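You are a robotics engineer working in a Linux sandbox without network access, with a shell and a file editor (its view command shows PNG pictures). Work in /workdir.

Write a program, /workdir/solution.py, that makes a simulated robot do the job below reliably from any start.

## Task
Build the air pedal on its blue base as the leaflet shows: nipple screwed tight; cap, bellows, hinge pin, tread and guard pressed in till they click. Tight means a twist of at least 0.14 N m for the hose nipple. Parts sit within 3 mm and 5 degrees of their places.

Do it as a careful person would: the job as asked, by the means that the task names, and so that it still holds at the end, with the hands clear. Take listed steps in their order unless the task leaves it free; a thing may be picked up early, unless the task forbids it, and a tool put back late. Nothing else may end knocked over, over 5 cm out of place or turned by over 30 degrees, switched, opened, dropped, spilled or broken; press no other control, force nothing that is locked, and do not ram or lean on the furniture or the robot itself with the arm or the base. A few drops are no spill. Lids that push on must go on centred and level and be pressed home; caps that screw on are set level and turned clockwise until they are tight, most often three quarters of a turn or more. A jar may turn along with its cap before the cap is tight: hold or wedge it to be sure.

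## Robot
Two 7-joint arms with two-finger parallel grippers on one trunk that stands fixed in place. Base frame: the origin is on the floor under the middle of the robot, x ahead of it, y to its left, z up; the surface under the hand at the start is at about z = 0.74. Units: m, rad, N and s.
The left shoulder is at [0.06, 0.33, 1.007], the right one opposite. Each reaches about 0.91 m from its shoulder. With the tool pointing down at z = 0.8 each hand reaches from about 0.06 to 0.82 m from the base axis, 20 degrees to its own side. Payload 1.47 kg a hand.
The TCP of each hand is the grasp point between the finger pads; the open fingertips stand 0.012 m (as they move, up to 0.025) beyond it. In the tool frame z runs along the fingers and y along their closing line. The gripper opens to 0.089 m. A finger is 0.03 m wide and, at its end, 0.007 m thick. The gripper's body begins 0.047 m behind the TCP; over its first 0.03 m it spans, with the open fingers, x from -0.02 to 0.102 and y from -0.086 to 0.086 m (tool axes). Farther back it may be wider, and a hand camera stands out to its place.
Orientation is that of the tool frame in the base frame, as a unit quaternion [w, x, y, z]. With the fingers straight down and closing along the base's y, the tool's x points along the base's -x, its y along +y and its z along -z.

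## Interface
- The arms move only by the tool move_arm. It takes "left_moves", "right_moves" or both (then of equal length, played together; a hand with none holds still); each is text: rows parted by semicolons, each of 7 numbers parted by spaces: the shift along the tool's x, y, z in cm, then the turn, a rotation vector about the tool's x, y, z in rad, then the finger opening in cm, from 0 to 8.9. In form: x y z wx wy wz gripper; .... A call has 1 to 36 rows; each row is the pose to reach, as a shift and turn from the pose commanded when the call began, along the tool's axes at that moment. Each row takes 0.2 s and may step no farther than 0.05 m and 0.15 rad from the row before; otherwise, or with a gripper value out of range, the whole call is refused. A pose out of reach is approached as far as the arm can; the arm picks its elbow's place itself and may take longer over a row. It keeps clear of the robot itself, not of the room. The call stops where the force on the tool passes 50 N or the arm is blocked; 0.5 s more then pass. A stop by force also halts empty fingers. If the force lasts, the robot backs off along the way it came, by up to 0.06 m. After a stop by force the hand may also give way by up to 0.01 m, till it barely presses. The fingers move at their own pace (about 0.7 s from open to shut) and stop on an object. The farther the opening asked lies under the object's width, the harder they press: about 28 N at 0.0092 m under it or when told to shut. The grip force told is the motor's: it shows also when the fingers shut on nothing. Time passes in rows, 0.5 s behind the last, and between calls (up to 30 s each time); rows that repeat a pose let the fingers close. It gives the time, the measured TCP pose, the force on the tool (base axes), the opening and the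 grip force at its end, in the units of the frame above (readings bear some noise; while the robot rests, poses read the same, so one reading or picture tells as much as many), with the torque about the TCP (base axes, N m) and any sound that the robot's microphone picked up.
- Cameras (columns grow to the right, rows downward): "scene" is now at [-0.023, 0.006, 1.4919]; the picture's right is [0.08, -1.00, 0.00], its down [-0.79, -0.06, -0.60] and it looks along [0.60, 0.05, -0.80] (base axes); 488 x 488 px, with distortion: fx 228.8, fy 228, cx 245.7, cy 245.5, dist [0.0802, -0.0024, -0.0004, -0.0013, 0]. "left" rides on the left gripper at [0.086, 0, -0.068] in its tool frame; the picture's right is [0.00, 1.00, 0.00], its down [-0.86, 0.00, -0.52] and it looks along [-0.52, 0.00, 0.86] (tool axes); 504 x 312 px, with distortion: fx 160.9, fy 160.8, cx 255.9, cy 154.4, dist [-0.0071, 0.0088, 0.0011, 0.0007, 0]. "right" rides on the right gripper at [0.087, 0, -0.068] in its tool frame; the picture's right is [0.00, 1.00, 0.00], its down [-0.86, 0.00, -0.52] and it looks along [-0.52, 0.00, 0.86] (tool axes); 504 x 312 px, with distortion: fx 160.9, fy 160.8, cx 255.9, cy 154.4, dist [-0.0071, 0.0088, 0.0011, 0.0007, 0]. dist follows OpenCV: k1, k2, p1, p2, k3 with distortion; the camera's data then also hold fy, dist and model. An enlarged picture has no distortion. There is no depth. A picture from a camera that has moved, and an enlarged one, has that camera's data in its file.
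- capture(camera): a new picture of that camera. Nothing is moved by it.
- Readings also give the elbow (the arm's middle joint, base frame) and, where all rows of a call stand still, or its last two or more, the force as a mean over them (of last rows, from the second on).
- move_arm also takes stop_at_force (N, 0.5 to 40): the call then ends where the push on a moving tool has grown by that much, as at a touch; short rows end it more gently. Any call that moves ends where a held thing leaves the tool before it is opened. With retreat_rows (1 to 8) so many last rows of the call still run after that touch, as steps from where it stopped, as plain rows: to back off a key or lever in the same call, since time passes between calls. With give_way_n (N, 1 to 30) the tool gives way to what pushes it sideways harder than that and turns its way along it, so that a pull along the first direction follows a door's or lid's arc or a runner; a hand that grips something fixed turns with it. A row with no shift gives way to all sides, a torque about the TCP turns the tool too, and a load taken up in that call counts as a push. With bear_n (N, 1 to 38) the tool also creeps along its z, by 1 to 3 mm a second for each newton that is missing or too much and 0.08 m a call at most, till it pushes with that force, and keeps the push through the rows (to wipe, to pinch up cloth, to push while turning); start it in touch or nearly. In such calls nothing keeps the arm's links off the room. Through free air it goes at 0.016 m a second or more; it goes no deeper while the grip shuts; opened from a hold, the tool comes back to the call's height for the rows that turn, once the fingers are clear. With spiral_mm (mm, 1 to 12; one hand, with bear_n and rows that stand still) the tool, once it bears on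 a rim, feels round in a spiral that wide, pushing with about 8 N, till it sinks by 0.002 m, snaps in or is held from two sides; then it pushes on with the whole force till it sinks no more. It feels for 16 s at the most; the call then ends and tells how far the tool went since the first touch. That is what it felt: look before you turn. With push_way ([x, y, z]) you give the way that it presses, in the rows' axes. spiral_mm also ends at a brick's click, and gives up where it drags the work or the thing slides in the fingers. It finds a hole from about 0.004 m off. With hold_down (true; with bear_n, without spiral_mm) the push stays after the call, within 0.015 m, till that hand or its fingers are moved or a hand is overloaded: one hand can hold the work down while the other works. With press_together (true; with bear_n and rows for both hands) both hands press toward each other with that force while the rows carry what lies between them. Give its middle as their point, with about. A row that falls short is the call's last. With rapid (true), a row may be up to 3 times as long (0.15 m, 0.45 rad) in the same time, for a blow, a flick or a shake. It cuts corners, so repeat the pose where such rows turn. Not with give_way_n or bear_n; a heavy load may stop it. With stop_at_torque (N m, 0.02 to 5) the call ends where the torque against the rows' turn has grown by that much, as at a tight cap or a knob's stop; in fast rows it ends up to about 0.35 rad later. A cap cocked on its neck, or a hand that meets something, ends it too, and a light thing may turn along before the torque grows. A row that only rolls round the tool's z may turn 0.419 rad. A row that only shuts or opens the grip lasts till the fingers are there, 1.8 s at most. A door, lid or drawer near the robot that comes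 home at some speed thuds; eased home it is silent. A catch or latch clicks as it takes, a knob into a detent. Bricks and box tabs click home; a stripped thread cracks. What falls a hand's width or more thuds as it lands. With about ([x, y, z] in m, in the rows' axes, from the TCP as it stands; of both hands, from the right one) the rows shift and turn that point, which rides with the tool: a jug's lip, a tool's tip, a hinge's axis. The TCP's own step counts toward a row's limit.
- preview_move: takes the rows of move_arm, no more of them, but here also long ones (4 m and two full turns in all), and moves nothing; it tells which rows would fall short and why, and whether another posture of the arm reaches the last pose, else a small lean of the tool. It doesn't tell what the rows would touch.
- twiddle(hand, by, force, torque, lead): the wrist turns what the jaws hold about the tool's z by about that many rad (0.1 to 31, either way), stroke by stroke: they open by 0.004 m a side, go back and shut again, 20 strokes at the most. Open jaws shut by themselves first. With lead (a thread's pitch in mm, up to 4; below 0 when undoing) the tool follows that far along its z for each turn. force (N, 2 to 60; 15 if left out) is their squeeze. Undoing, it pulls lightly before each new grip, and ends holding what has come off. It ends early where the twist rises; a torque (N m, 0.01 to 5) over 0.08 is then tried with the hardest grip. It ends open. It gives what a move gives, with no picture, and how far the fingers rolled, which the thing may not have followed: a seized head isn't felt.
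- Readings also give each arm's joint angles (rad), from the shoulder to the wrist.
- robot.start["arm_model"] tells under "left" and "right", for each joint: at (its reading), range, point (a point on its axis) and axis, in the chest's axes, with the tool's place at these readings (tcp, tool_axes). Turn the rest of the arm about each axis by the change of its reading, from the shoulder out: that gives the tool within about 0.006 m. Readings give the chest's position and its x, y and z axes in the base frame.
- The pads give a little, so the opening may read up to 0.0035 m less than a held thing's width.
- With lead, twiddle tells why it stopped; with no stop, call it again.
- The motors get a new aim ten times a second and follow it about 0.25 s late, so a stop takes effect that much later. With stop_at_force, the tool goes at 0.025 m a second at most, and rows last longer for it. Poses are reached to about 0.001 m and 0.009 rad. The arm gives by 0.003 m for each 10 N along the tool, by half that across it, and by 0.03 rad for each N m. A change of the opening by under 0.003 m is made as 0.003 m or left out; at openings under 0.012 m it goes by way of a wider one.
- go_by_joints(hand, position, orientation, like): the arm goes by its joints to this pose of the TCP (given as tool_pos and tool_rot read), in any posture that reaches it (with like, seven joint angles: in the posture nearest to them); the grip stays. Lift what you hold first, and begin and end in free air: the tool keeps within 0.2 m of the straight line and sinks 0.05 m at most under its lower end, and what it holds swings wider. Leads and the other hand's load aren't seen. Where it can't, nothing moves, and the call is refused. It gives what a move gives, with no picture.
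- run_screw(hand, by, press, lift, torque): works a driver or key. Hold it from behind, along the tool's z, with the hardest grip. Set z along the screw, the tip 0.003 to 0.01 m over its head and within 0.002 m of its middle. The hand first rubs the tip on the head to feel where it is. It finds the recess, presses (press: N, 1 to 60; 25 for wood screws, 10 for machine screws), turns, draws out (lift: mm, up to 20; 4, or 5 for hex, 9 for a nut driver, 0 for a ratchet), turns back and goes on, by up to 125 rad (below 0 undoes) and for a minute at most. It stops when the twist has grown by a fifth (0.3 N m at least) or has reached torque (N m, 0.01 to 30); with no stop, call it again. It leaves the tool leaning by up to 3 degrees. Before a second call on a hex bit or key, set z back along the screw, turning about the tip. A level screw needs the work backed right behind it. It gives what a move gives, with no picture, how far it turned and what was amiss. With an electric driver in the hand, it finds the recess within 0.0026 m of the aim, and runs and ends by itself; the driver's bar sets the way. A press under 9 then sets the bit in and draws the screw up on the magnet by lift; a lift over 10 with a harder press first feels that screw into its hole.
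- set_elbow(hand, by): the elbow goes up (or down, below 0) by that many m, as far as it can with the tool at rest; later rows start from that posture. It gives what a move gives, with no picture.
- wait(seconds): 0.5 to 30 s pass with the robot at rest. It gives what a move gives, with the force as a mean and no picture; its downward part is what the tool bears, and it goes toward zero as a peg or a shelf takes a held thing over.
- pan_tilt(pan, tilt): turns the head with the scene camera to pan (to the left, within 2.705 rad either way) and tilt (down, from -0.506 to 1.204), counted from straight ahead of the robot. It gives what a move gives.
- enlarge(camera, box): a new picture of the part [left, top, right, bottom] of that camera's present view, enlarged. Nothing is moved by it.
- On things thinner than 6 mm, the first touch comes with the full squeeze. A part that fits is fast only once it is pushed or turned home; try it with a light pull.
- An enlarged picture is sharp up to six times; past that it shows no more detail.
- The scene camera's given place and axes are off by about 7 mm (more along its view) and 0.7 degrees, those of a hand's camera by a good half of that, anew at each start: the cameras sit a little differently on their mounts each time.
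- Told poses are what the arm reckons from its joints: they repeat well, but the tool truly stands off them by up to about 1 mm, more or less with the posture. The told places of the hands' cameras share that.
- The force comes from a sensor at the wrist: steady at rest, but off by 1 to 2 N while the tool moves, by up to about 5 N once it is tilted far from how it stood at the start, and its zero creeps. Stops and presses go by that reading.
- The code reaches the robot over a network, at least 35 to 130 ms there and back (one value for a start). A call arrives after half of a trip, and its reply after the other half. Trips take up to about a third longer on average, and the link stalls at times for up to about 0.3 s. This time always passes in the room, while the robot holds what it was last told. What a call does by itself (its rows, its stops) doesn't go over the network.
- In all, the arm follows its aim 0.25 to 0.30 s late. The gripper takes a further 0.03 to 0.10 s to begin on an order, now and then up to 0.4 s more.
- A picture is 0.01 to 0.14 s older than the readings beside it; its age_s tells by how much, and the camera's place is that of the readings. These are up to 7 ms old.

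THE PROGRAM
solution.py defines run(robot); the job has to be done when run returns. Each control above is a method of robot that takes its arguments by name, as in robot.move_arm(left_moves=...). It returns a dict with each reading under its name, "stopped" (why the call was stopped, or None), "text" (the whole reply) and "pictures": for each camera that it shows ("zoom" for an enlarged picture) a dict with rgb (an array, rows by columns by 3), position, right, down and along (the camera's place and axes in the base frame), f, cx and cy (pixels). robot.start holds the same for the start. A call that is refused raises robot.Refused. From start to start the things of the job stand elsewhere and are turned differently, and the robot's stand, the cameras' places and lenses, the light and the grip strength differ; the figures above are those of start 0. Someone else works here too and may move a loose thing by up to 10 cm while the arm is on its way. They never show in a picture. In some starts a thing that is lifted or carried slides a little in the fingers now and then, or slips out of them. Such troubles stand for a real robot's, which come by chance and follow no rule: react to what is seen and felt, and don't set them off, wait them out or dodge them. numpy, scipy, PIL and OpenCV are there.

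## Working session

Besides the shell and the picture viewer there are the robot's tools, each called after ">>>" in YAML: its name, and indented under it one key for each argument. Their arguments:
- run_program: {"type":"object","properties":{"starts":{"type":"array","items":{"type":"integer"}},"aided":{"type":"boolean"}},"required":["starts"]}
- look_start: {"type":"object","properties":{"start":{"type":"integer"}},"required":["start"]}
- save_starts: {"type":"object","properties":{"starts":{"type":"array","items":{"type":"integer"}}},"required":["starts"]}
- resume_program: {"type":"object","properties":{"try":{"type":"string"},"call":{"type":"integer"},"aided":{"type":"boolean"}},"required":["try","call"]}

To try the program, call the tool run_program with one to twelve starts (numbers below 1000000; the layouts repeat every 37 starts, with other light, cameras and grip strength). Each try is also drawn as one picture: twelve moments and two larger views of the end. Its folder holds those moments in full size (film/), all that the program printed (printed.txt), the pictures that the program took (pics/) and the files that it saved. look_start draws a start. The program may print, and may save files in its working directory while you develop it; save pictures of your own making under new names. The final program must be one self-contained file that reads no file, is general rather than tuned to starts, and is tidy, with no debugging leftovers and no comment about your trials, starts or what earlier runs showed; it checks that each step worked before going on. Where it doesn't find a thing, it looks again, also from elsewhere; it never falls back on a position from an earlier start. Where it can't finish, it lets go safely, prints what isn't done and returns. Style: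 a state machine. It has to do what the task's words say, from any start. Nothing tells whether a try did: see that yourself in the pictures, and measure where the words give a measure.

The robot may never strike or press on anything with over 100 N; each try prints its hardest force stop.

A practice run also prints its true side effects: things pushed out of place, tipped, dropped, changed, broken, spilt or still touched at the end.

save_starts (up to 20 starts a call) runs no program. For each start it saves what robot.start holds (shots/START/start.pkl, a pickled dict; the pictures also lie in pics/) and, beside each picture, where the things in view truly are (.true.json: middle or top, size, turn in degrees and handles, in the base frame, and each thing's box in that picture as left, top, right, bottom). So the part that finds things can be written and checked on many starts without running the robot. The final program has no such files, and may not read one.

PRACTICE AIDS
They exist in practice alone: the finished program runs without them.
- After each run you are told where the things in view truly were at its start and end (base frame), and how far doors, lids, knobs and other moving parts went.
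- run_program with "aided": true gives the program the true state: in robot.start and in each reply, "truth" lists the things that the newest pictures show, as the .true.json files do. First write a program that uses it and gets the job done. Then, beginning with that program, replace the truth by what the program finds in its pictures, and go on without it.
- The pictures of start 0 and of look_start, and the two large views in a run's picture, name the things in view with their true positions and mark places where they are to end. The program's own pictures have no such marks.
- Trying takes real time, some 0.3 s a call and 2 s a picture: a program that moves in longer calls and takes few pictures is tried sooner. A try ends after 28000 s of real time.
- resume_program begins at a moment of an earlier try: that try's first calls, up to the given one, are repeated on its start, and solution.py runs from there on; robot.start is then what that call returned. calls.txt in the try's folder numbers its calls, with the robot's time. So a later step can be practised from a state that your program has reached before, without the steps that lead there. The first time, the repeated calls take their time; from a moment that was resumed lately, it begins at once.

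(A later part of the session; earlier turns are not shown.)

```bash
cd /workdir; cat src/b_shapes.py src/c_arm.py src/e_camera.py
```

```text
# ----------------------------------------------------------------------------
# What the things look like (mm, each in its own frame)
# ----------------------------------------------------------------------------

SIDES = (1, -1)
BOSS, STUD, POST, SLOT, HINGE = (79, 0), (-29, 0), (14, 13), (26, 48), (-74, 32)
PEG_HOLES = (29.3, 85.3)


def mirrored(half):
    return np.vstack([half, np.asarray(half) * [1, -1]])


def oblong(x, y, z):
    return [(x[0], y[0], z), (x[1], y[0], z), (x[1], y[1], z), (x[0], y[1], z)]


def base_shape():
    """Origin under the middle of the plate, x toward the boss."""
    def plate(inset, z):
        half = np.vstack([arc((-87, 48), 12 - inset, 90, 180), arc((49, 48), 12 - inset, 50, 90, 4),
                          arc((79.5, 0), 19.5 - inset, 4, 48)])
        return np.insert(mirrored(half), 2, z, axis=1)

    solids = [Solid(np.vstack([plate(0, 2), plate(0, 10), plate(1, 11)]), 1),
              lathe([(6, 11), (6, 18.5), (4.5, 20)], STUD, drawn=1), lathe([(11.9, 11), (11.9, 23)], BOSS),
              lathe([(8, -38), (8, -36)], HINGE, axis=1)]
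    marks = [Mark(ring(4.55, 23, BOSS), UP), Mark(ring(5.3, -38, HINGE, axis=1), (0, -1, 0))]
    for s in SIDES:
        solids += [lathe([(5, 11), (5, 25), (3, 27)], (POST[0], s * POST[1]), drawn=1),
                   block((-4, 56), (s * 41.5, s * 54.5), (11, 25)),
                   prism([(-87, 11), (-61, 11), (-63, 38), (-69, 42), (-79, 42), (-85, 38)], s * 30, s * 36, axis=1),
                   prism([(s * 30, 42), (s * 36, 42), (s * 36, 47)], -79, -69, axis=0)]
        solids += [prism([(-74, 11), (-74, 13.5), (x, 27.3), (x, 11)], s * 21, s * 29.8, axis=1) for x in (-88, -60)]
        marks.append(Mark(oblong((-1.5, 53.5), (s * 44, s * 52), 25), UP))
    return Shape(solids, marks)


def treadle_shape():
    """Origin in the middle of the hinge axis, x toward the toe."""
    solids = [block((0, 114.4), (-28.9, 28.9), (8.5, 11.7), drawn=1),
              block((111.9, 114.4), (-28.4, 28.4), (-13, 8.5), drawn=1)]
    marks = [Mark(ring(4.2, 11.7, (x, 0)), UP) for x in PEG_HOLES]
    for s in SIDES:
        solids += [lathe([(13.1, s * 25.3), (13.1, s * 28.7)], axis=1),
                   block((12, 112), (s * 25.5, s * 28.7), (1, 8.5), drawn=1)]
        marks.append(Mark(ring(5, s * 28.7, axis=1), (0, s, 0)))
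    return Shape(solids, marks)


def guard_shape():
    """Origin between the feet, z toward the roof, y from leg to leg."""
    solids = [block((-25, 25), (-40, 40), (92, 95))]
    for s in SIDES:
        solids += [block((-25, 25), (s * 46.5, s * 49.5), (0, 85.5)),
                   prism([(s * 49.5, 85.5), (s * 40, 95), (s * 38.7, 92), (s * 46.5, 84.2)], -25, 25, axis=0)]
    return Shape(solids)


# The round parts have z along their axis, and up once they are fitted.
SHAPES = {
    'base': base_shape(),
    'nipple': Shape([lathe([(3, -9), (4, -8), (4, 0)], drawn=1),
                     lathe([(11, 0), (12.2, 1.3), (12.2, 10.7), (11, 12)], drawn=1),
                     lathe([(3.8, 12), (3.8, 22.5), (2.7, 26)], drawn=1)]),
    'cap': Shape([lathe([(7.4, 0), (7.4, 17), (4.5, 18.8)], drawn=1)], [Mark(ring(5.2, 0), -UP)]),
    'bellows': Shape([lathe([(19, 0), (22, 4), (22, 22), (17, 29)], drawn=1)]),
    'spring': Shape([lathe([(8.3, 0), (8.3, 29.5)], drawn=1)], [Mark(ring(5.7, 0), -UP), Mark(ring(5.7, 29.5), UP)]),
    'treadle': treadle_shape(),
    'pin': Shape([lathe([(8.7, 0), (8.7, 15.3)], n=8), lathe([(2.2, -78.4), (3.6, -75.6), (3.6, 0)], drawn=1)]),
    'tread': Shape([block((-44, 44), (-24, 24), (2.8, 9.8), drawn=1)]),
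    'guard': guard_shape(),
    'board': Shape([block((-75, 75), (-55, 55), (0, 9)), lathe([(4, 9), (4, 21)], (-47, 32)),
                    lathe([(4, 9), (4, 21)], (-2, 32)), lathe([(9, 9), (9, 21)], (48, 30))]),
    'rest': Shape([block((-50, 50), (-34, 34), (0, 8))]
                  + [block((-39, 39), (s * 9, s * 17), (8, 16)) for s in SIDES]),
    'leaflet': Shape([prism([(0, 0), (3, 0), (137, 265), (134, 265)], -210, 210, axis=1, drawn=1),
                      prism([(6, 0), (193, 0), (130, 250)], -208, 208, axis=1, drawn=0)]),
}

WIDEST = 0.089


def tip_length(opening):
    """How far the fingertips stand beyond the TCP; they swing on links 55 mm long."""
    return np.sqrt(0.055 ** 2 - (opening / 2 - 0.009) ** 2) - 0.030


def hand_balls(opening):
    """Balls (x, y, z, radius, in the tool frame) that cover the hand."""
    half, tip = opening / 2 / MM, tip_length(opening) / MM
    share = opening / WIDEST
    knuckle, elbow = np.array([half + 10, tip - 45]), np.array([45 + 34 * share, -38 - 28 * share])
    finger = list(itertools.product((-14.5, -7, 0, 7, 14.5), (half + 1, half + 5),
                                    tip - np.array([1, 6, 12, 19, 26, 32, 38]), [1]))
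    finger += itertools.product((-5, 5), [half + 9.5], tip - np.array([10, 18, 26, 34]), [3])
    finger += itertools.product((-9, 0, 9), [half + 10], tip - np.array([43, 50]), [7])
    finger += [(0, *(knuckle + t * (elbow - knuckle)), 11) for t in (0.33, 0.67, 1)]
    balls = finger + [(x, -y, z, r) for x, y, z, r in finger]
    for z in (-56, -70, -88, -110, -135):
        depth = np.interp(z, (-155, -47), (30, 13))
        balls += itertools.product((-depth, depth), (-44, -29, -15, 0, 15, 29, 44), [z], [12])
    balls += itertools.product((83, 103), (-7, 7), (-70, -91), [12])
    balls += [(70, 0, -97, 13), (52, 0, -109, 13), (0, 0, -165, 48), (0, 0, -205, 50), (0, 0, -247, 55)]
    return np.array(balls, float) * MM


# ----------------------------------------------------------------------------
# The arms
# ----------------------------------------------------------------------------

class Setback(Exception):
    """A step did not work; it may be tried again."""


class Chain:
    """The kinematics of one arm, for many postures at once."""

    EASY = np.array([0.0, 0.3, 0.0, 1.7, 0.0, 1.2, 0.0])

    def __init__(self, model, chest):
        self.rest = np.array(model['at'])
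        self.low, self.high = np.array(model['range']).T
        self.points = carry(chest, model['point'])
        self.axes = unit(np.array(model['axis']) @ chest[:3, :3].T)
        u, _, vt = np.linalg.svd(np.array(model['tool_axes']).T)
        self.tool = chest @ frame(model['tcp'], u @ vt)

    def forward(self, q):
        """Tool poses, and a point on each joint's axis and that axis."""
        T = np.tile(np.eye(4), (len(q), 1, 1))
        points, axes = [], []
        for point, axis, turn in zip(self.points, self.axes, (q - self.rest).T):
            points.append(T[:, :3, :3] @ point + T[:, :3, 3])
            axes.append(T[:, :3, :3] @ axis)
            step = np.tile(np.eye(4), (len(q), 1, 1))
            step[:, :3, :3] = rot(turn[:, None] * axis)
            step[:, :3, 3] = point - step[:, :3, :3] @ point
            T = T @ step
        return T @ self.tool, np.stack(points, 1), np.stack(axes, 1)

    def inverse(self, poses, seed=None):
        """Postures for the poses, and how strained each is (infinite where there is none)."""
        if seed is None:
            out = poses[:, :3, 3] - 0.2 * poses[:, :3, 2] - self.points[0]
            easy = np.tile(self.EASY, (len(poses), 1))
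            easy[:, 0] = -np.arctan2(out[:, 1], out[:, 0])
            q = easy.copy()
            T = self.forward(q)[0]
            q[:, 6] = -rotvec(T[:, :3, :3].transpose(0, 2, 1) @ poses[:, :3, :3])[:, 2]
        else:
            easy = np.broadcast_to(seed, (len(poses), 7))
            q = easy.copy()
        for k in range(26):
            T, points, axes = self.forward(q)
            miss = np.hstack([poses[:, :3, 3] - T[:, :3, 3],
                              0.3 * rotvec(poses[:, :3, :3] @ T[:, :3, :3].transpose(0, 2, 1))])
            J = np.concatenate([np.cross(axes, T[:, None, :3, 3] - points), 0.3 * axes], 2)
            pull = (easy - q) * [0.2, 0, 0.4, 0, 0.1, 0, 0] * (k < 16)
            want = miss - np.einsum('nji,nj->ni', J, pull)
            damping = (3e-3 if k < 8 else 1e-4) * np.eye(6)
            step = pull + (J @ np.linalg.solve(J.transpose(0, 2, 1) @ J + damping, want[..., None]))[..., 0]
            q += step / np.maximum(1, np.abs(step).max(1, keepdims=True) / 0.5)
        if seed is None:
            q = wrap(q)
        room = np.minimum(q - self.low, self.high - q).min(1)
        strain = (0.1 * np.sum((q[:, [2, 4]] / 1.5) ** 2, 1) + np.maximum(0, 0.6 - room)
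                  + 2 * np.maximum(0, 1.0 - q[:, 3]) + np.maximum(0, q[:, 3] - 2.6))
        usable = (np.linalg.norm(miss, axis=1) < 3e-4) & (room > 0.1) & (q[:, 3] > 0.62)
        return q, np.where(usable, strain, np.inf)

    def link_balls(self, q):
        """Balls that cover the forearm."""
        points = self.forward(q)[1]
        share = np.linspace(0, 1, 5)[None, :, None]
        centres = points[:, None, 5] * (1 - share) + points[:, None, 3] * share
        return np.concatenate([centres, np.full(centres.shape[:2] + (1,), 0.07)], 2)


def between(a, b, share):
    w = rotvec(a[:3, :3].T @ b[:3, :3])
    return frame(a[:3, 3] + share * (b[:3, 3] - a[:3, 3]), a[:3, :3] @ rot(share * w))


def apart(a, b):
    """The distance and the angle between two poses."""
    return np.linalg.norm(a[:3, 3] - b[:3, 3]), np.linalg.norm(rotvec(a[:3, :3].T @ b[:3, :3]))


class Arm:
    """One arm. aim is the pose that it was last told, pose the one that it reads."""

    def __init__(self, robot, side):
        self.robot, self.side = robot, side
        start = robot.start
        chest = frame(start['chest position'], np.array(start['chest axes']).T)
        self.chain = Chain(start['arm_model'][side], chest)
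        self.note(start)
        self.aim, self.asked = self.pose, WIDEST
        self.load = None
        self.clicks = 0

    def note(self, reply):
        w, x, y, z = reply[self.side + '_tool_rot']
        self.pose = frame(reply[self.side + '_tool_pos'], Rotation.from_quat([x, y, z, w]).as_matrix())
        self.joints = np.array(reply[self.side + '_joint angles'])
        self.opening = reply[self.side + '_opening']
        self.force = np.array(reply[self.side + '_contact_force'])
        self.torque = np.array(reply[self.side + '_ft_torque'])
        self.stopped, self.text = reply['stopped'], reply['text']

    def order(self, control, **arguments):
        try:
            self.note(control(**arguments))
        except self.robot.Refused as refusal:
            raise Setback('the %s arm refused: %s' % (self.side, refusal))
        self.clicks += 'snap' in self.text or 'click' in self.text

    def play(self, poses, openings=None, **options):
        """Plays the poses as rows. Returns False if it was stopped on the way."""
        openings = np.broadcast_to(self.asked if openings is None else openings, len(poses))
        for first in range(0, len(poses), 36):
            rows = []
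            for pose, opening in zip(poses[first:first + 36], openings[first:]):
                step = inv(self.aim) @ pose
                rows.append(' '.join('%.4f' % v for v in (*step[:3, 3] * 100, *rotvec(step[:3, :3]), opening * 100)))
            self.order(self.robot.move_arm, **{self.side + '_moves': ';'.join(rows)}, **options)
            self.asked = opening
            distance, turn = apart(pose, self.pose)
            adrift = 'bear_n' in options or distance > 0.012 or turn > 0.1
            self.aim = self.pose if self.stopped or adrift else pose
            if self.stopped:
                return False
        return True

    def rows_to(self, goal, pace=0.04, start=None):
        start = self.aim if start is None else start
        distance, turn = apart(start, goal)
        n = max(1, int(np.ceil(max(distance / pace, turn / 0.14))))
        return [between(start, goal, k / n) for k in range(1, n + 1)]

    def line(self, goal, opening=None, pace=0.04, dwell=0, **options):
        return self.play(self.rows_to(goal, pace) + [goal] * dwell, opening, **options)

    def grip(self, opening):
        self.play([self.aim], opening)

    def swing_to(self, goal, posture):
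        x, y, z, w = Rotation.from_matrix(goal[:3, :3]).as_quat()
        self.order(self.robot.go_by_joints, hand=self.side, position=goal[:3, 3].tolist(),
                   orientation=[w, x, y, z], like=posture.tolist())
        self.aim = self.pose if self.stopped else goal
        return not self.stopped


# ----------------------------------------------------------------------------
# The cameras
# ----------------------------------------------------------------------------

class Camera:
    """The scene camera, or the one that rides on an arm. mount is its error, once that is known."""

    def __init__(self, robot, name, data, arm=None):
        self.robot, self.name, self.arm = robot, name, arm
        self.mount = np.zeros(6)
        self.whole = View(data)
        self.seat = inv(arm.pose) @ self.whole.told if arm else None

    def look(self, points, margin=0.012):
        """An enlarged picture that shows the points and a margin (m) round them."""
        whole = self.whole
        if self.arm:
            whole.told = self.arm.pose @ self.seat
        whole.remount(self.mount)
        size = np.array([whole.width, whole.height])
        pixels = whole.project(points)
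        pad = margin * whole.f / max(np.median(whole.depth(points)), 0.05)
        low, high = np.clip(pixels.min(0) - pad, 0, size), np.clip(pixels.max(0) + pad, 0, size)
        half = size / 2 * np.clip(((high - low) / size).max(), 1 / 6, 1)
        centre = np.clip((low + high) / 2, half, size - half)
        box = np.round(np.r_[centre - half, centre + half]).astype(int).tolist()
        view = View(self.robot.enlarge(camera=self.name, box=box)['pictures']['zoom'], self.mount)
        view.hand = (view.told @ inv(self.seat), self.arm.opening) if self.arm else None
        return view
```

```bash
cd /workdir; cat src/d_plan.py
```

```text
# ----------------------------------------------------------------------------
# The bench, and how to move over it
# ----------------------------------------------------------------------------

TABLE = 0.74
DOWNWARD = np.diag([-1.0, 1.0, -1.0])
PLAY = 0.018
HOVER = 0.065
ROUND = ('nipple', 'cap', 'bellows', 'spring', 'pin')


def on_side(height):
    """A thing lying with its x up and its z along the bench's x."""
    return frame((0, 0, height * MM), rot_z(np.pi) @ rot_y(-np.pi / 2))


def on_head(height):
    return frame((0, 0, height * MM), rot_x(np.pi))


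# The ways in which each thing can rest on a level top.
RESTS = {
    'base': [frame()], 'board': [frame()], 'rest': [frame()], 'leaflet': [frame()], 'tread': [frame()],
    'nipple': [on_side(12.2)], 'cap': [on_side(7.4), frame(), on_head(19)],
    'bellows': [frame(), on_side(22)], 'spring': [frame(), on_side(8.3)],
    'treadle': [frame((0, 0, 13 * MM))], 'pin': [on_side(8)], 'guard': [on_side(25), frame()],
}

# A way to pinch a part, in its frame. The hand comes along toward, or slopes from that about the closing
# axis (degrees); its lowest corner sinks so far past the point (mm).
Pinch = collections.namedtuple('Pinch', 'point closing toward width slopes sink')
X, Y, Z = np.eye(3)
LEANS = (0, 14, -14, 28, -28, 42, -42)
PINCHES = {
    'nipple': [Pinch((0, 0, z), Y, -X, 24.4, (0, 25, 45, -25, -34, -46, -52), 10) for z in (9, 12, 18)]
              + [Pinch((0, 0, 7), Y, -Z, 24.4, (0, 12, 24), 5.5)],
    'cap': [Pinch((0, 0, z), Y, -X, 14.8, (0, 25, 45, -25, -36, -44, -52, -60), 5.5) for z in (11, 14, 16)]
           + [Pinch((0, 0, 13), Y, -Z, 14.8, (0, 14, 28), 8), Pinch((0, 0, 7), Y, Z, 14.8, (0, -33, -46), 8)],
    'bellows': [Pinch((0, 0, 15), Y, -Z, 44, (0, 14, 28, 42), 9), Pinch((0, 0, 17), Y, -X, 44, (0, -34, -50), 10)],
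    'spring': [Pinch((0, 0, 22), Y, -Z, 16.6, (0, 14, 28, 42), 9),
               Pinch((0, 0, 23), Y, -X, 16.6, (0, -25, -33, -46, -52), 6)],
    'pin': [Pinch((0, 0, z), Y, -X, 16, (0, -12), 5.8) for z in (19, 22)],
    'treadle': [Pinch((x, 0, 7), Y, -Z, 58, LEANS, 9) for x in (55, 42, 70)],
    'tread': [Pinch((x, 0, 8), Y, -Z, 48, LEANS, 5) for x in (0, 15)],
    'guard': [Pinch((14, s * 48, 55), Y, -X, 3, (0, 25, 45, -20, -32, -46), 12) for s in SIDES]
             + [Pinch((14, 0, 93.5), Z, -X, 3, LEANS, 12), Pinch((0, 0, 88), X, -Z, 50, LEANS[:5], 10)],
}
KNURL = Pinch((0, 0, 7), Y, -Z, 24.4, (), 5)

# The steps of the leaflet. A part goes to its seat (in the base's frame) along way. It is free till it is
# within clear of the seat, goes on by itself to within hang, and is then fastened (mm).
Step = collections.namedtuple('Step', 'kind seat way clear hang fasten')
STEPS = [
    Step('nipple', frame((BOSS[0] * MM, 0, 23 * MM)), -Z, 9, 4, 'screw'),
    Step('cap', frame((BOSS[0] * MM, 0, 35 * MM)), -Z, 14, 1.3, 'press'),
    Step('bellows', frame((STUD[0] * MM, 0, 11 * MM)), -Z, 9, 1.3, 'press'),
    Step('spring', frame((POST[0] * MM, POST[1] * MM, 11 * MM)), -Z, 16, 0, None),
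    Step('spring', frame((POST[0] * MM, -POST[1] * MM, 11 * MM)), -Z, 16, 0, None),
    Step('treadle', frame((HINGE[0] * MM, 0, HINGE[1] * MM)), -Z, 28, 0, None),
    Step('pin', frame((HINGE[0] * MM, -38 * MM, HINGE[1] * MM), rot_z(-np.pi / 2) @ on_side(0)[:3, :3]), Y, 78.4, 1.3, 'push'),
    Step('tread', frame(((HINGE[0] + np.mean(PEG_HOLES)) * MM, 0, 40.7 * MM)), -Z, 3, 1.3, 'press'),
    Step('guard', frame((SLOT[0] * MM, 0, 11 * MM)), -Z, 14, 1.3, 'press'),
]
PARTS = {step.kind for step in STEPS}


def twins(kind):
    """The poses of a part, in its own frame, in which it looks and works the same."""
    count = 16 if kind in ROUND else 2 if kind in ('tread', 'guard') else 1
    turns = [frame(R=rot_z(2 * np.pi * k / count)) for k in range(count)]
    if kind == 'spring':
        turns += [on_head(29.5) @ T for T in turns]
    return np.array(turns)


def pinch_pose(pinch, slope, side):
    """The tool's pose in the frame of a part that it pinches."""
    y, z = side * pinch.closing, rot(slope * pinch.closing) @ pinch.toward
    R = np.stack([np.cross(y, z), y, z], 1)
    lean = abs(slope)
    across = (14.5 - pinch.sink * np.sin(lean)) * min(1, lean / rad(25))
    depth = (pinch.sink - (14.5 - across) * np.sin(lean)) / np.cos(lean)
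    on_pad = np.array([across * np.sign(R[:, 0] @ pinch.toward), 0, tip_length(pinch.width * MM) / MM - depth])
    return frame((pinch.point - R @ on_pad) * MM, R)


@functools.lru_cache(None)
def holds(kind):
    """All ways to hold a part: poses of the tool in its frame, the widths and how poor each is."""
    found = []
    for rank, pinch in enumerate(PINCHES[kind]):
        balls = hand_balls(pinch.width * MM + PLAY)
        for slope, side in itertools.product(rad(pinch.slopes), SIDES):
            pose = pinch_pose(pinch, slope, side)
            if kind == 'pin' and pose[2, 0] < 0:
                continue
            if (SHAPES[kind].gap(carry(pose, balls[:, :3])) > balls[:, 3] + 0.002).all():
                found.append((pose, pinch.width * MM, 0.04 * rank + 0.5 * abs(slope)))
    return [np.array(column) for column in zip(*found)]


class Thing:
    def __init__(self, kind, pose):
        self.kind, self.shape, self.pose = kind, SHAPES[kind], pose
        self.fitted = False

    @property
    def middle(self):
        return carry(self.pose, self.shape.middle)


def place_balls(poses, balls):
    centres = balls[:, :3] @ poses[:, :3, :3].transpose(0, 2, 1) + poses[:, None, :3, 3]
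    return np.concatenate([centres, np.broadcast_to(balls[:, 3:], centres.shape[:2] + (1,))], 2)


def backed(poses, distance):
    """Tool poses drawn back along their fingers."""
    return poses @ frame((0, 0, -distance))


Plan = collections.namedtuple('Plan', 'cost arm width tool stopover')


class Bench:
    """What stands where, and how much room that leaves for a hand."""

    def __init__(self):
        self.things = []
        self.surroundings = []
        self.sides = (-0.45, 0.45)

    def fence(self, base):
        """Keeps the hands off the other jobs at the two sides of the base."""
        motor = block((50, 400), (-800, -545), (0, 200))
        cord = block((90, 290), (-570, -345), (0, 22))
        side_job = block((20, 120), (430, 900), (0, 220))
        side_parts = block((-300, 120), (440, 900), (0, 35))
        self.surroundings = [(Shape([solid]), frame(base.pose[:3, 3])) for solid in (motor, cord, side_job, side_parts)]
        self.sides = base.pose[1, 3] + np.array([-0.47, 0.42])

    def within(self, place):
        return 0.25 < place[0] < 1.0 and self.sides[0] < place[1] < self.sides[1]

    def all(self, *kinds):
        return [thing for thing in self.things if thing.kind in kinds]

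    def obstacles(self, without=()):
        return self.surroundings + [(t.shape, t.pose) for t in self.things if t not in without]

    def gaps(self, balls, without=(), enough=0.01):
        """For each set of balls, its clearance from the table and from every obstacle."""
        flat = balls.reshape(-1, 4)
        lows, highs = (np.ascontiguousarray(flat.T[:3] + s * (flat[:, 3] + enough)) for s in (-1, 1))
        gaps = [(balls[..., 2] - balls[..., 3]).min(1) - TABLE]
        for shape, pose in self.obstacles(without):
            corners = carry(pose, shape.corners)
            near = np.nonzero(((lows < corners.max(0)[:, None]) & (highs > corners.min(0)[:, None])).all(0))[0]
            gap = np.full(len(flat), enough)
            if len(near):
                radii = flat[near, 3]
                gap[near] = shape.gap(carry(inv(pose), flat[near, :3]), radii + enough) - radii
            gaps.append(gap.reshape(balls.shape[:2]).min(1))
        return np.stack(gaps, 1)

    def crowding(self, poses, opening, without=()):
        """How tight it is for a hand at each pose: 0 if free, infinite if it would touch."""
        gaps = self.gaps(place_balls(poses, hand_balls(opening)), without)
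        cost = np.sum(np.maximum(0, 1 - gaps / np.r_[0.004, [0.010] * (gaps.shape[1] - 1)]) ** 2, 1)
        return np.where(gaps.min(1) > 0.0012, cost, np.inf)

    def effort(self, arm, poses):
        """The strain of an arm at each pose, infinite if it cannot be there."""
        postures, strain = arm.chain.inverse(poses)
        free = self.gaps(arm.chain.link_balls(postures)).min(1) > 0.005
        off_trunk = backed(poses, 0.25)[:, 0, 3] > 0.22
        return np.where(free & off_trunk, strain, np.inf)

    def access(self, arm, thing, poses, widths, rise):
        """The cost of taking or leaving a thing with the tool at each pose; it comes or goes by rise."""
        cost = np.where(poses[:, 2, 2] < -0.3, 0.0, np.inf)
        if thing.kind in ROUND:
            cost[np.abs(poses[:, 2, 1]) > 0.1] = np.inf
        lifted = shifted(poses, rise)
        for width in np.unique(widths):
            wide = min(width + PLAY, WIDEST)
            for where, opening in ((poses, width), (poses, wide), (backed(poses, 0.025), wide), (lifted, width),
                                   (shifted(poses, rise / 2), width), (backed(poses, HOVER), wide)):
                todo = np.nonzero((widths == width) & np.isfinite(cost))[0]
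                if len(todo):
                    cost[todo] += 0.4 * self.crowding(where[todo], opening, [thing])
        for where in (poses, lifted, backed(poses, HOVER)):
            todo = np.nonzero(np.isfinite(cost))[0]
            if len(todo):
                cost[todo] += 0.4 * self.effort(arm, where[todo])
        return cost

    def costs(self, arm, thing, places, which, rise=0.05 * UP):
        """For a thing at each of the places and each chosen hold: the least cost, and that tool pose."""
        poses, widths, _ = holds(thing.kind)
        tools = places[:, None, None] @ twins(thing.kind)[None, None] @ poses[which][None, :, None]
        widths = np.broadcast_to(widths[which][None, :, None], tools.shape[:3])
        cost = self.access(arm, thing, tools.reshape(-1, 4, 4), widths.ravel(), rise).reshape(tools.shape[:3])
        best = cost.argmin(2)
        return cost.min(2), np.take_along_axis(tools, best[..., None, None, None], 2)[:, :, 0]

    def options(self, arms, thing, place, rise=0.05 * UP):
        """For each arm: the cost of every hold of a thing at a place, and the tool poses."""
        faults = holds(thing.kind)[2]
        found = {}
        for arm in arms:
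            cost, tools = self.costs(arm, thing, place[None], np.arange(len(faults)), rise)
            found[arm] = cost[0] + faults / 2, tools[0]
        return found

    def free_places(self, thing):
        """Poses in which a thing could be put down in the open, handy for the arms."""
        spots = np.array([(x, y, TABLE) for x in np.arange(0.42, 0.66, 0.03) for y in np.arange(-0.42, 0.43, 0.03)])
        obstacles = self.obstacles([thing])
        room = np.min([shape.gap(carry(inv(pose), spots + 0.005 * UP)) for shape, pose in obstacles], axis=0)
        room -= thing.shape.radius
        chosen = []
        for side in SIDES:
            merit = np.minimum(room, 0.07) - 0.12 * np.linalg.norm(spots[:, :2] - (0.5, side * 0.22), axis=1)
            best = np.where((room > 0.01) & (spots[:, 1] * side > 0), merit, -np.inf)
            chosen += [spots[best.argmax()]] * bool(np.isfinite(best.max()))
        places = []
        for spot, rest in itertools.product(chosen, RESTS[thing.kind]):
            centred = shifted(rest, -carry(rest, thing.shape.middle) * [1, 1, 0])
            count = 1 if thing.kind in ROUND and abs(rest[2, 2]) > 0.5 else 12
            places += [frame(spot, rot_z(2 * np.pi * k / count)) @ centred for k in range(count)]
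        return np.array(places)

    def plan(self, arms, thing, seat, rise, placing):
        """How to take a thing so that one of the placing arms can bring it to its seat.

        If no good hold serves both ends, the plan leads to a place where it can be taken anew."""
        take, leave = self.options(arms, thing, thing.pose), self.options(placing, thing, seat, rise)
        widths = holds(thing.kind)[1]
        plans = []
        for arm in placing:
            total = take[arm][0] + leave[arm][0]
            k = total.argmin()
            plans.append(Plan(total[k], arm, widths[k], take[arm][1][k], None))
        places = self.free_places(thing) if min(plans, key=lambda p: p.cost).cost > 1.6 else []
        if len(places):
            onward = np.full(len(places), np.inf)
            for arm in placing:
                which = np.argsort(leave[arm][0])[:40:2]
                onward = np.minimum(onward, (self.costs(arm, thing, places, which)[0] + leave[arm][0][which]).min(1))
            good = np.argsort(onward)[:8]
            for arm in arms:
                which = np.argsort(take[arm][0])[:20]
                total = self.costs(arm, thing, places[good], which)[0] + take[arm][0][which]
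                total = 0.5 * total + onward[good, None] + 0.8
                i, j = np.unravel_index(total.argmin(), total.shape)
                plans.append(Plan(total[i, j], arm, widths[which[j]], take[arm][1][which[j]], places[good[i]]))
        best = min(plans, key=lambda p: p.cost)
        if not np.isfinite(best.cost):
            raise Setback('no hand can take the ' + thing.kind)
        return best

    def tips_at(self, arms, thing, point, opening, turns):
        """The arm and the pose that best bring the fingertips' lowest edge to a point on a thing."""
        edges = [(14.5 * MM * -np.sign(np.round(R[2, 0], 3)), 0, tip_length(opening)) for R in turns]
        poses = np.array([frame(point - R @ edge, R) for R, edge in zip(turns, edges)])
        cost = 3 * (1 + poses[:, 2, 2]) + self.crowding(poses, opening, [thing])
        cost += self.crowding(shifted(poses, 0.03 * UP), opening)
        found = []
        for rank, arm in enumerate(arms):
            total = cost + 0.3 * rank + 0.5 * sum(self.effort(arm, shifted(poses, dz * UP)) for dz in (-0.03, 0.03))
            found.append((total.min(), rank, arm, poses[total.argmin()]))
        if not np.isfinite(min(found)[0]):
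            raise Setback('no fingertip can get to the ' + thing.kind)
        return min(found)[2:]

    def stroke(self, arms, thing, seat):
        """The arm, and the poses of one clockwise stroke, that best turn a part on its seat."""
        yaws, found = rad(np.arange(540, -180, -10)), []
        for (rank, arm), slope in itertools.product(enumerate(arms), (0, 12, -12, 24, -24, 36, -36, 46, -46)):
            hold = pinch_pose(KNURL, rad(slope), 1)
            poses = np.array([seat @ frame(R=rot_z(yaw)) @ hold for yaw in yaws[:36]])
            postures = arm.chain.inverse(poses)[0]
            cost = self.effort(arm, poses) + self.effort(arm, backed(poses, 0.05))
            cost += self.crowding(poses, KNURL.width * MM + 0.012, [thing, *self.all('base')])
            cost[~np.isfinite(self.crowding(shifted(poses, 0.001 * UP), KNURL.width * MM + 0.012, [thing]))] = np.inf
            cost[np.abs(postures - np.roll(postures, 1, 0)).max(1) > 0.6] = np.inf
            for first, count in itertools.product(range(36), range(6, 17)):
                run = np.arange(first, first + count) % 36
                found.append((cost[run].mean() / 2 + cost[run].max() / 4 + 16 / count + abs(slope) / 60 + 0.2 * rank,
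                              len(found), arm, poses[run]))
        if not np.isfinite(min(found)[0]):
            raise Setback('no hand can turn the ' + thing.kind)
        return min(found)[2:]

    def outlook(self, arm, target, yaws, distance=0.22):
        """A pose from which a hand's camera sees a point past the fingers, turned by one of the yaws."""
        outward = unit(np.cross(target - arm.chain.points[0], UP))
        sight = np.array([0.087 - 0.25 * distance, 0, 0.97 * distance - 0.068])
        turns = [(lean, rot(rad(lean) * outward) @ rot_z(yaw) @ DOWNWARD) for lean in (0, 15, 30) for yaw in yaws]
        poses = np.array([frame(target - R @ sight, R) for _, R in turns])
        cost = self.effort(arm, poses) + self.crowding(poses, WIDEST) + [lean / 100 for lean, _ in turns]
        if not np.isfinite(cost.min()):
            raise Setback('the %s hand cannot look there' % arm.side)
        return poses[cost.argmin()]

    def route(self, arm, start, end, splits=3):
        """Postures through which an arm gets from start to end with room to spare."""
        path = np.linspace(start, end, 25)
        poses = arm.chain.forward(path)[0]
        balls = hand_balls(arm.opening)
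        if arm.load is not None:
            corners = carry(inv(arm.hold), arm.load.shape.corners[::3])
            balls = np.vstack([balls, np.insert(corners, 3, 0.002, axis=1)])
        balls = np.concatenate([place_balls(poses, balls), arm.chain.link_balls(path)], 1)
        gaps = self.gaps(balls, [arm.load], 0.03).min(1)
        places = poses[:, :3, 3]
        tight = gaps.min() < min(0.02, 0.8 * gaps[0], 0.8 * gaps[-1])
        sags = places[:, 2].min() < min(places[0, 2], places[-1, 2]) - 0.035
        strays = np.linalg.norm(places - np.linspace(places[0], places[-1], 25), axis=1).max() > 0.17
        if not (tight or sags or strays or np.abs(end - start).max() > 2.8):
            return [end]
        k = int(np.clip(gaps.argmin(), 3, 21)) if tight else 12
        middle = np.linspace(places[0], places[-1], 25)[k]
        for rise in (0.02, 0.06, 0.11, 0.18) if splits else ():
            place = (places[k] + middle) / 2
            place[2] = max(places[k, 2], middle[2]) + rise
            via, strain = arm.chain.inverse(frame(place, poses[k, :3, :3])[None], path[k])
            if np.isfinite(strain[0]):
                legs = [self.route(arm, a, b, splits - 1) for a, b in ((start, via[0]), (via[0], end))]
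                if all(legs):
                    return legs[0] + legs[1]
        return []

    def travel(self, arm, goal):
        """Takes a hand through free air to a pose."""
        postures, strain = arm.chain.inverse(goal[None])
        stages = self.route(arm, arm.joints, postures[0]) if np.isfinite(strain[0]) else []
        if not stages:
            raise Setback('the %s arm has no free way' % arm.side)
        for k, posture in enumerate(stages, 1):
            if not arm.swing_to(goal if k == len(stages) else arm.chain.forward(posture[None])[0][0], posture):
                raise Setback('the %s arm was stopped: %s' % (arm.side, arm.stopped))

    def park(self, arm):
        side = 1 if arm.side == 'left' else -1
        goal = frame((0.33, side * 0.47, 0.98), rot_z(side * np.pi / 2) @ DOWNWARD)
        if apart(arm.pose, goal)[0] > 0.02:
            self.travel(arm, goal)
```

```bash
cd /workdir; cat src/f_sight.py src/g_survey.py
```

```text
# ----------------------------------------------------------------------------
# Finding things in pictures
# ----------------------------------------------------------------------------

# Each paint against the table's wood: log of red/green, of blue/green and of brightness; then their spreads.
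PAINTS = {
    'wood': ((0, 0, -0.1), (0.08, 0.15, 0.35)),
    'brown': ((0.16, 0.1, -0.55), (0.08, 0.15, 0.35)),
    'blue': ((-0.62, 0.92, -0.7), (0.25, 0.22, 0.7)),
    'red': ((1.0, 0.3, -0.6), (0.35, 0.25, 0.6)),
    'green': ((-1.0, -0.1, -0.8), (0.4, 0.3, 0.7)),
    'yellow': ((0.08, -1.05, -0.3), (0.13, 0.4, 0.6)),
    'pale': ((-0.23, 0.46, 0.15), (0.1, 0.15, 0.45)),
    'black': ((-0.2, 0.42, -1.4), (0.13, 0.2, 0.45)),
}
PAINT_OF = {'base': 'blue', 'nipple': 'yellow', 'cap': 'red', 'bellows': 'black', 'spring': 'green', 'pin': 'red',
            'treadle': 'pale', 'tread': 'black', 'guard': 'yellow', 'board': 'brown', 'rest': 'brown',
            'leaflet': 'pale'}


@functools.lru_cache(8)
def paint_maps(view):
    """For each paint, how likely each pixel is to show it."""
    r, g, b = np.log(view.smooth + 4).transpose(2, 0, 1)
    tint = np.stack([r - g, b - g, np.log(view.smooth.mean(2) + 4)], -1)
    woody = (np.abs(tint[..., 0] - 0.16) < 0.2) & (np.abs(tint[..., 1] + 0.42) < 0.27)
    woody &= view.smooth[..., 0] < 252
    woody &= tint[..., 2] >= np.median(tint[woody][:, 2] if woody.any() else 0)
    tint -= np.median(tint[woody], 0) if woody.mean() > 0.01 else (0.2, -0.42, 5.0)
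    odds = {}
    for name, (mean, spread) in PAINTS.items():
        miss = np.sum(((tint - np.float32(mean)) / np.float32(spread)) ** 2, -1)
        odds[name] = (1 + miss / 6) ** -5
    total = sum(odds.values())
    return {name: chance / total for name, chance in odds.items()}


def silhouette(view, solids, pose, size=None, scale=1.0, corner=(0, 0)):
    """The pixels that solids cover, in a picture that is shrunk by scale and begins at corner."""
    mask = np.zeros(size or (view.height, view.width), np.uint8)
    for solid in solids:
        pixels = (view.project(carry(pose, solid.corners)) + 0.5) * scale - 0.5 - corner
        cv2.fillConvexPoly(mask, cv2.convexHull(np.int32(np.clip(pixels, -9e3, 9e3) * 16)), 1, shift=4)
    return mask


def painted(kind):
    return SHAPES[kind].solids[:1] if kind == 'pin' else SHAPES[kind].solids


@functools.lru_cache(16)
def fingers(opening):
    half, tip = opening / 2 / MM - 0.3, tip_length(opening) / MM + 0.7
    outline = np.array([(half, tip), (half + 9, tip), (half + 16, tip - 18), (half + 22, tip - 60), (half, tip - 60)])
    return Shape([prism(outline * [s, 1], -16, 16, axis=0) for s in SIDES])


def covers_in(view, others):
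    """What may hide a thing in a view: the other things, and the fingers beside a hand's camera."""
    covers = [(t.shape, t.pose) for t in others]
    return covers + [(fingers(round(view.hand[1], 3)), view.hand[0])] if view.hand else covers


def paint_of(view, kind, known=()):
    """Where a view shows the paint of a kind, other than on things that are known."""
    paint = paint_maps(view)[PAINT_OF[kind]].copy()
    alike = [t for t in known if t.kind == 'leaflet' or PAINT_OF[t.kind] == PAINT_OF[kind]]
    for shape, pose in covers_in(view, alike):
        paint[cv2.dilate(silhouette(view, shape.solids, pose), np.ones((3, 3))) > 0] = 0
    return paint


class Search:
    """A view made ready for sliding the outline of one kind of thing across it."""

    def __init__(self, view, kind, place, known=()):
        self.view, self.kind, self.shape = view, kind, SHAPES[kind]
        self.pixel = view.depth(place) / view.f
        self.scale = min(1.0, 26 * self.pixel / self.shape.radius)
        shrunk = functools.partial(cv2.resize, dsize=None, fx=self.scale, fy=self.scale, interpolation=cv2.INTER_AREA)
        tone = shrunk(np.log(view.smooth + 30))
        gx, gy = (cv2.Sobel(tone, cv2.CV_32F, dx, 1 - dx) / 8 for dx in (1, 0))
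        xx, xy, yy = (np.sum(a * b, 2) for a, b in ((gx, gx), (gx, gy), (gy, gy)))
        lines = cv2.GaussianBlur(np.dstack([xx - yy, 2 * xy]) / (xx + yy + 0.003)[..., None], (0, 0), 0.7)
        self.paint = shrunk(paint_of(view, kind, known))
        self.field = np.dstack([lines, self.paint])

    def spots(self, level):
        """Places on a level at which most of the paint gathers."""
        size = self.shape.radius * self.scale / self.pixel
        gathered = cv2.GaussianBlur(self.paint, (0, 0), 0.55 * size)
        peaks = np.argwhere((gathered == cv2.dilate(gathered, np.ones((int(size) | 1,) * 2))) & (gathered > 0.06))
        peaks = peaks[np.argsort(-gathered[tuple(peaks.T)])]
        return self.view.on_level((peaks[:, ::-1] + 0.5) / self.scale - 0.5, level)

    def slide(self, pose, reach):
        """The best score of a pose when it is slid up to reach along the table, and where."""
        view, steps = self.view, int(reach * self.scale / self.pixel) + 1
        outline = Outline(view, self.shape, pose, covers_in(view, ()), 1 / self.scale)
        if len(outline.pixels) < 12:
            return -1.0, pose
        pixels = np.round((outline.pixels + 0.5) * self.scale - 0.5).astype(int)
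        corner = pixels.min(0) - 4
        size = tuple(pixels.max(0)[::-1] + 5 - corner[::-1])
        template = np.zeros(size + (3,), np.float32)
        nx, ny = outline.normals.T
        np.add.at(template, tuple((pixels - corner).T[::-1]), np.c_[nx * nx - ny * ny, 2 * nx * ny, 0 * nx] / len(nx))
        inner = silhouette(view, painted(self.kind), pose, size, self.scale, corner)
        rim = cv2.dilate(inner, np.ones((7, 7))) - inner
        template[..., 2] = 0.7 * (inner / max(1, inner.sum()) - rim / max(1, rim.sum()))
        start = np.float32([[1, 0, steps - corner[0]], [0, 1, steps - corner[1]]])
        window = cv2.warpAffine(self.field, start, (size[1] + 2 * steps, size[0] + 2 * steps), flags=cv2.INTER_NEAREST)
        _, score, _, best = cv2.minMaxLoc(cv2.matchTemplate(window, template, cv2.TM_CCORR))
        middle = carry(pose, self.shape.middle)
        target = view.on_level(view.project(middle) + (np.array(best) - steps) / self.scale, middle[2])
        return score, shifted(pose, target - middle)


def moved(pose, x, centre, axes):
    """A pose turned about a centre and shifted; x holds the shift and the turn in the given axes."""
    return shifted(turned(pose, axes @ x[3:6], centre), axes @ x[:3])


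def misses(view, outline, pose):
    return np.sum((view.project(carry(pose, outline.points)) - outline.found) * outline.normals, 1)


Fit = collections.namedtuple('Fit', 'score pose')


def refine(views, kind, pose, spread, others=(), reach=0.004, axes=np.eye(3)):
    """Moves a pose, by about spread, till its edges meet those in the views. The score tells how many do."""
    shape, x = SHAPES[kind], np.zeros(6)
    centre = carry(pose, shape.middle)
    near = [t for t in others if np.linalg.norm(t.middle - centre) < t.shape.radius + shape.radius + 0.06]
    for share in (1, 0.6, 0.35, 0.2, 0.1):
        outlines = []
        for view in views:
            pixel = view.depth(centre) / view.f
            spacing = np.clip(shape.radius / pixel / 20, 1.5, 4)
            outlines.append(Outline(view, shape, moved(pose, x, centre, axes), covers_in(view, near), spacing))
            outlines[-1].search(view, max(2.0, share * reach / pixel))
        weight = np.concatenate([o.weight for o in outlines])
        if len(weight) < 15:
            return Fit(0.0, pose)

        def residuals(x):
            return np.concatenate([misses(v, o, moved(pose, x, centre, axes)) for v, o in zip(views, outlines)])
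        x = solve(residuals, x, weight / 4, max(1.0, 0.4 * share * reach / pixel), spread)[0]
    close = max(1.0, 0.0003 / pixel)
    return Fit(np.mean(weight / (1 + (residuals(x) / close) ** 2)), moved(pose, x, centre, axes))


def calibrate(views, base, loose, sure=False):
    """The error of a camera's mount, and the base's true pose, from views of the base."""
    shape, x = SHAPES['base'], np.zeros(12)
    firm = 1e-6 if sure else 1
    spread = np.r_[np.multiply(loose, (0.007, 0.007, 0.014, 0.012, 0.012, 0.012)), 0.02 * firm, 0.02 * firm, 1e-6, 1e-6, 1e-6, 0.05 * firm]
    guesses = []
    for view in views:
        view.remount(np.zeros(6))
        start = Search(view, 'base', base[:3, 3]).slide(base, 0.045)[1]
        guesses.append(refine([view], 'base', start, (0.02, 0.02, 0.02, 0.01, 0.01, 0.05), reach=0.007).pose)
    for reach in (2, 7, 5, 3, 2, 2):
        outlines = [Outline(view, shape, guess, covers_in(view, ()), 3) for view, guess in zip(views, guesses)]
        for view, outline in zip(views, outlines):
            outline.search(view, reach)

        def residuals(x):
            for view in views:
                view.remount(x[:6])
            pose = moved(base, x[6:], base[:3, 3], np.eye(3))
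            return np.concatenate([misses(view, outline, pose) for view, outline in zip(views, outlines)])
        weight = np.concatenate([outline.weight for outline in outlines])
        for scale in (30, 4, 1):
            x = solve(residuals, x, weight / 4 * scale ** 2, scale, spread)[0]
        score = np.mean(weight / (1 + residuals(x) ** 2))
        guesses = [moved(base, x[6:], base[:3, 3], np.eye(3))] * len(views)
    return x[:6], Fit(score, guesses[0])


# ----------------------------------------------------------------------------
# Keeping track of the bench
# ----------------------------------------------------------------------------

LOOSE = ('board', 'rest', 'guard', 'treadle', 'tread', 'bellows', 'pin', 'nipple', 'cap', 'spring', 'spring')
SURE = dict.fromkeys(PAINT_OF, 0.6) | {'board': 0.5, 'rest': 0.35}
FLAT = (0.004, 0.004, 0.0008, 0.006, 0.006, 0.1)
PROPPED = (0.006, 0.006, 0.005, 0.15, 0.15, 0.1)


def resting(kind, step=15):
    """The poses in which a thing can rest with its middle over the origin, a step (degrees) apart."""
    poses = []
    for rest in RESTS[kind]:
        centred = shifted(rest, -carry(rest, SHAPES[kind].middle) * [1, 1, 0])
        upright = abs(rest[2, 2]) > 0.5
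        span = 360
        if kind in ('tread', 'rest') or kind == 'spring' or kind == 'guard' and upright:
            span = 180
        if kind in ROUND and upright:
            span = step
        poses += [frame(R=rot_z(yaw)) @ centred for yaw in rad(np.arange(0, span, step))]
    return poses


def supports(kind, others):
    return [t for t in others if t.kind in ('board', 'rest', 'base') and kind in PARTS]


def headroom(kind, pose, others):
    """The distance from a thing to the nearest flat thing that it could lie on; below 0 if they overlap."""
    shape = SHAPES[kind]
    ends = np.vstack([solid.corners[solid.edges] for solid in shape.solids])
    points = carry(pose, np.vstack([ends[:, 0] + share * (ends[:, 1] - ends[:, 0]) for share in (0, 0.25, 0.5, 0.75)]))
    return min([t.shape.gap(carry(inv(t.pose), points), 0.02).min() for t in supports(kind, others)] + [0.02])


def raised(view, kind, pose, others):
    """A pose brought up along the line of sight till it lies on what is under it."""
    sight = view.eye - carry(pose, SHAPES[kind].middle)
    if headroom(kind, pose, others) > -0.003:
        return pose
    steps = [shifted(pose, sight / sight[2] * rise) for rise in (0.009, 0.011, 0.016)]
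    return next((step for step in steps if headroom(kind, step, others) > -0.002), steps[-1])


def usual(kind, pose):
    """Whether a thing rests the way that it mostly does."""
    return abs(pose[2, 2] - RESTS[kind][0][2, 2]) < 0.5


def match(search, guesses, reach, others):
    """The best fit near any of the guesses. Its score counts paint and edges."""
    view, kind = search.view, search.kind
    slid = sorted((search.slide(guess, reach) for guess in guesses), key=lambda found: -found[0])
    best = Fit(0.0, None)
    for score, pose in slid[:3] + [found for found in slid[3:] if usual(kind, found[1])][:1]:
        if score > max(0.25, 0.8 * slid[0][0]):
            pose = raised(view, kind, pose, others)
            spread = PROPPED if headroom(kind, pose, others) < 0.002 else FLAT
            fit = refine([view], kind, pose, spread, others, max(0.002, 0.1 * SHAPES[kind].radius))
            score = (fit.score + search.slide(fit.pose, 0)[0]) / 2 - 0.03 * (not usual(kind, pose))
            best = max(best, Fit(score, fit.pose), key=lambda f: f.score)
    return best


def hunt(view, kind, bench, others, count=3):
    """Fits for a kind of thing anywhere in a view, the best first."""
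    poses, fits = resting(kind), []
    level = TABLE + carry(poses[0], SHAPES[kind].middle)[2]
    centre = view.on_level((view.width / 2, view.height / 2), level)
    reach = SHAPES[kind].radius * (1.1 if kind in ('pin', 'guard') else 0.6)
    for spot in [s for s in Search(view, kind, centre, others).spots(level) if bench.within(s)][:count]:
        guesses = [shifted(pose, (*spot[:2], TABLE)) for pose in poses]
        fits.append(match(Search(view, kind, spot, others), guesses, reach, others))
    return sorted((fit for fit in fits if fit.score > 0), key=lambda fit: -fit.score)


class Survey:
    """Finds the things with the scene camera, and notices when they have been moved."""

    def __init__(self, camera, bench):
        self.camera, self.bench = camera, bench

    def wide(self):
        return self.camera.look([(x, y, TABLE) for x in (0.33, 1.0) for y in self.bench.sides], 0)

    def closely(self, kind, pose):
        return self.camera.look(carry(pose, SHAPES[kind].corners), 0.025)

    def find(self, view, kind, others):
        """Looks closely at the likely places in a view, till one shows the thing."""
        for rough in hunt(view, kind, self.bench, others):
            close = self.closely(kind, rough.pose)
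            middle = carry(rough.pose, SHAPES[kind].middle)
            guesses = [shifted(pose, (*middle[:2], TABLE)) for pose in resting(kind)]
            fit = match(Search(close, kind, middle, others), guesses, 0.012 + 0.2 * SHAPES[kind].radius, others)
            self.log.append((kind, round(rough.score, 2), round(fit.score, 2)))
            if fit.score > SURE[kind]:
                return fit.pose
        return None

    def leaflet(self, view, base):
        guesses = [frame(base.pose[:3, 3] + (0.17, -0.03, 0), rot_z(yaw)) for yaw in rad([-4, 0, 4])]
        return match(Search(view, 'leaflet', guesses[0][:3, 3]), guesses, 0.16, ())
```

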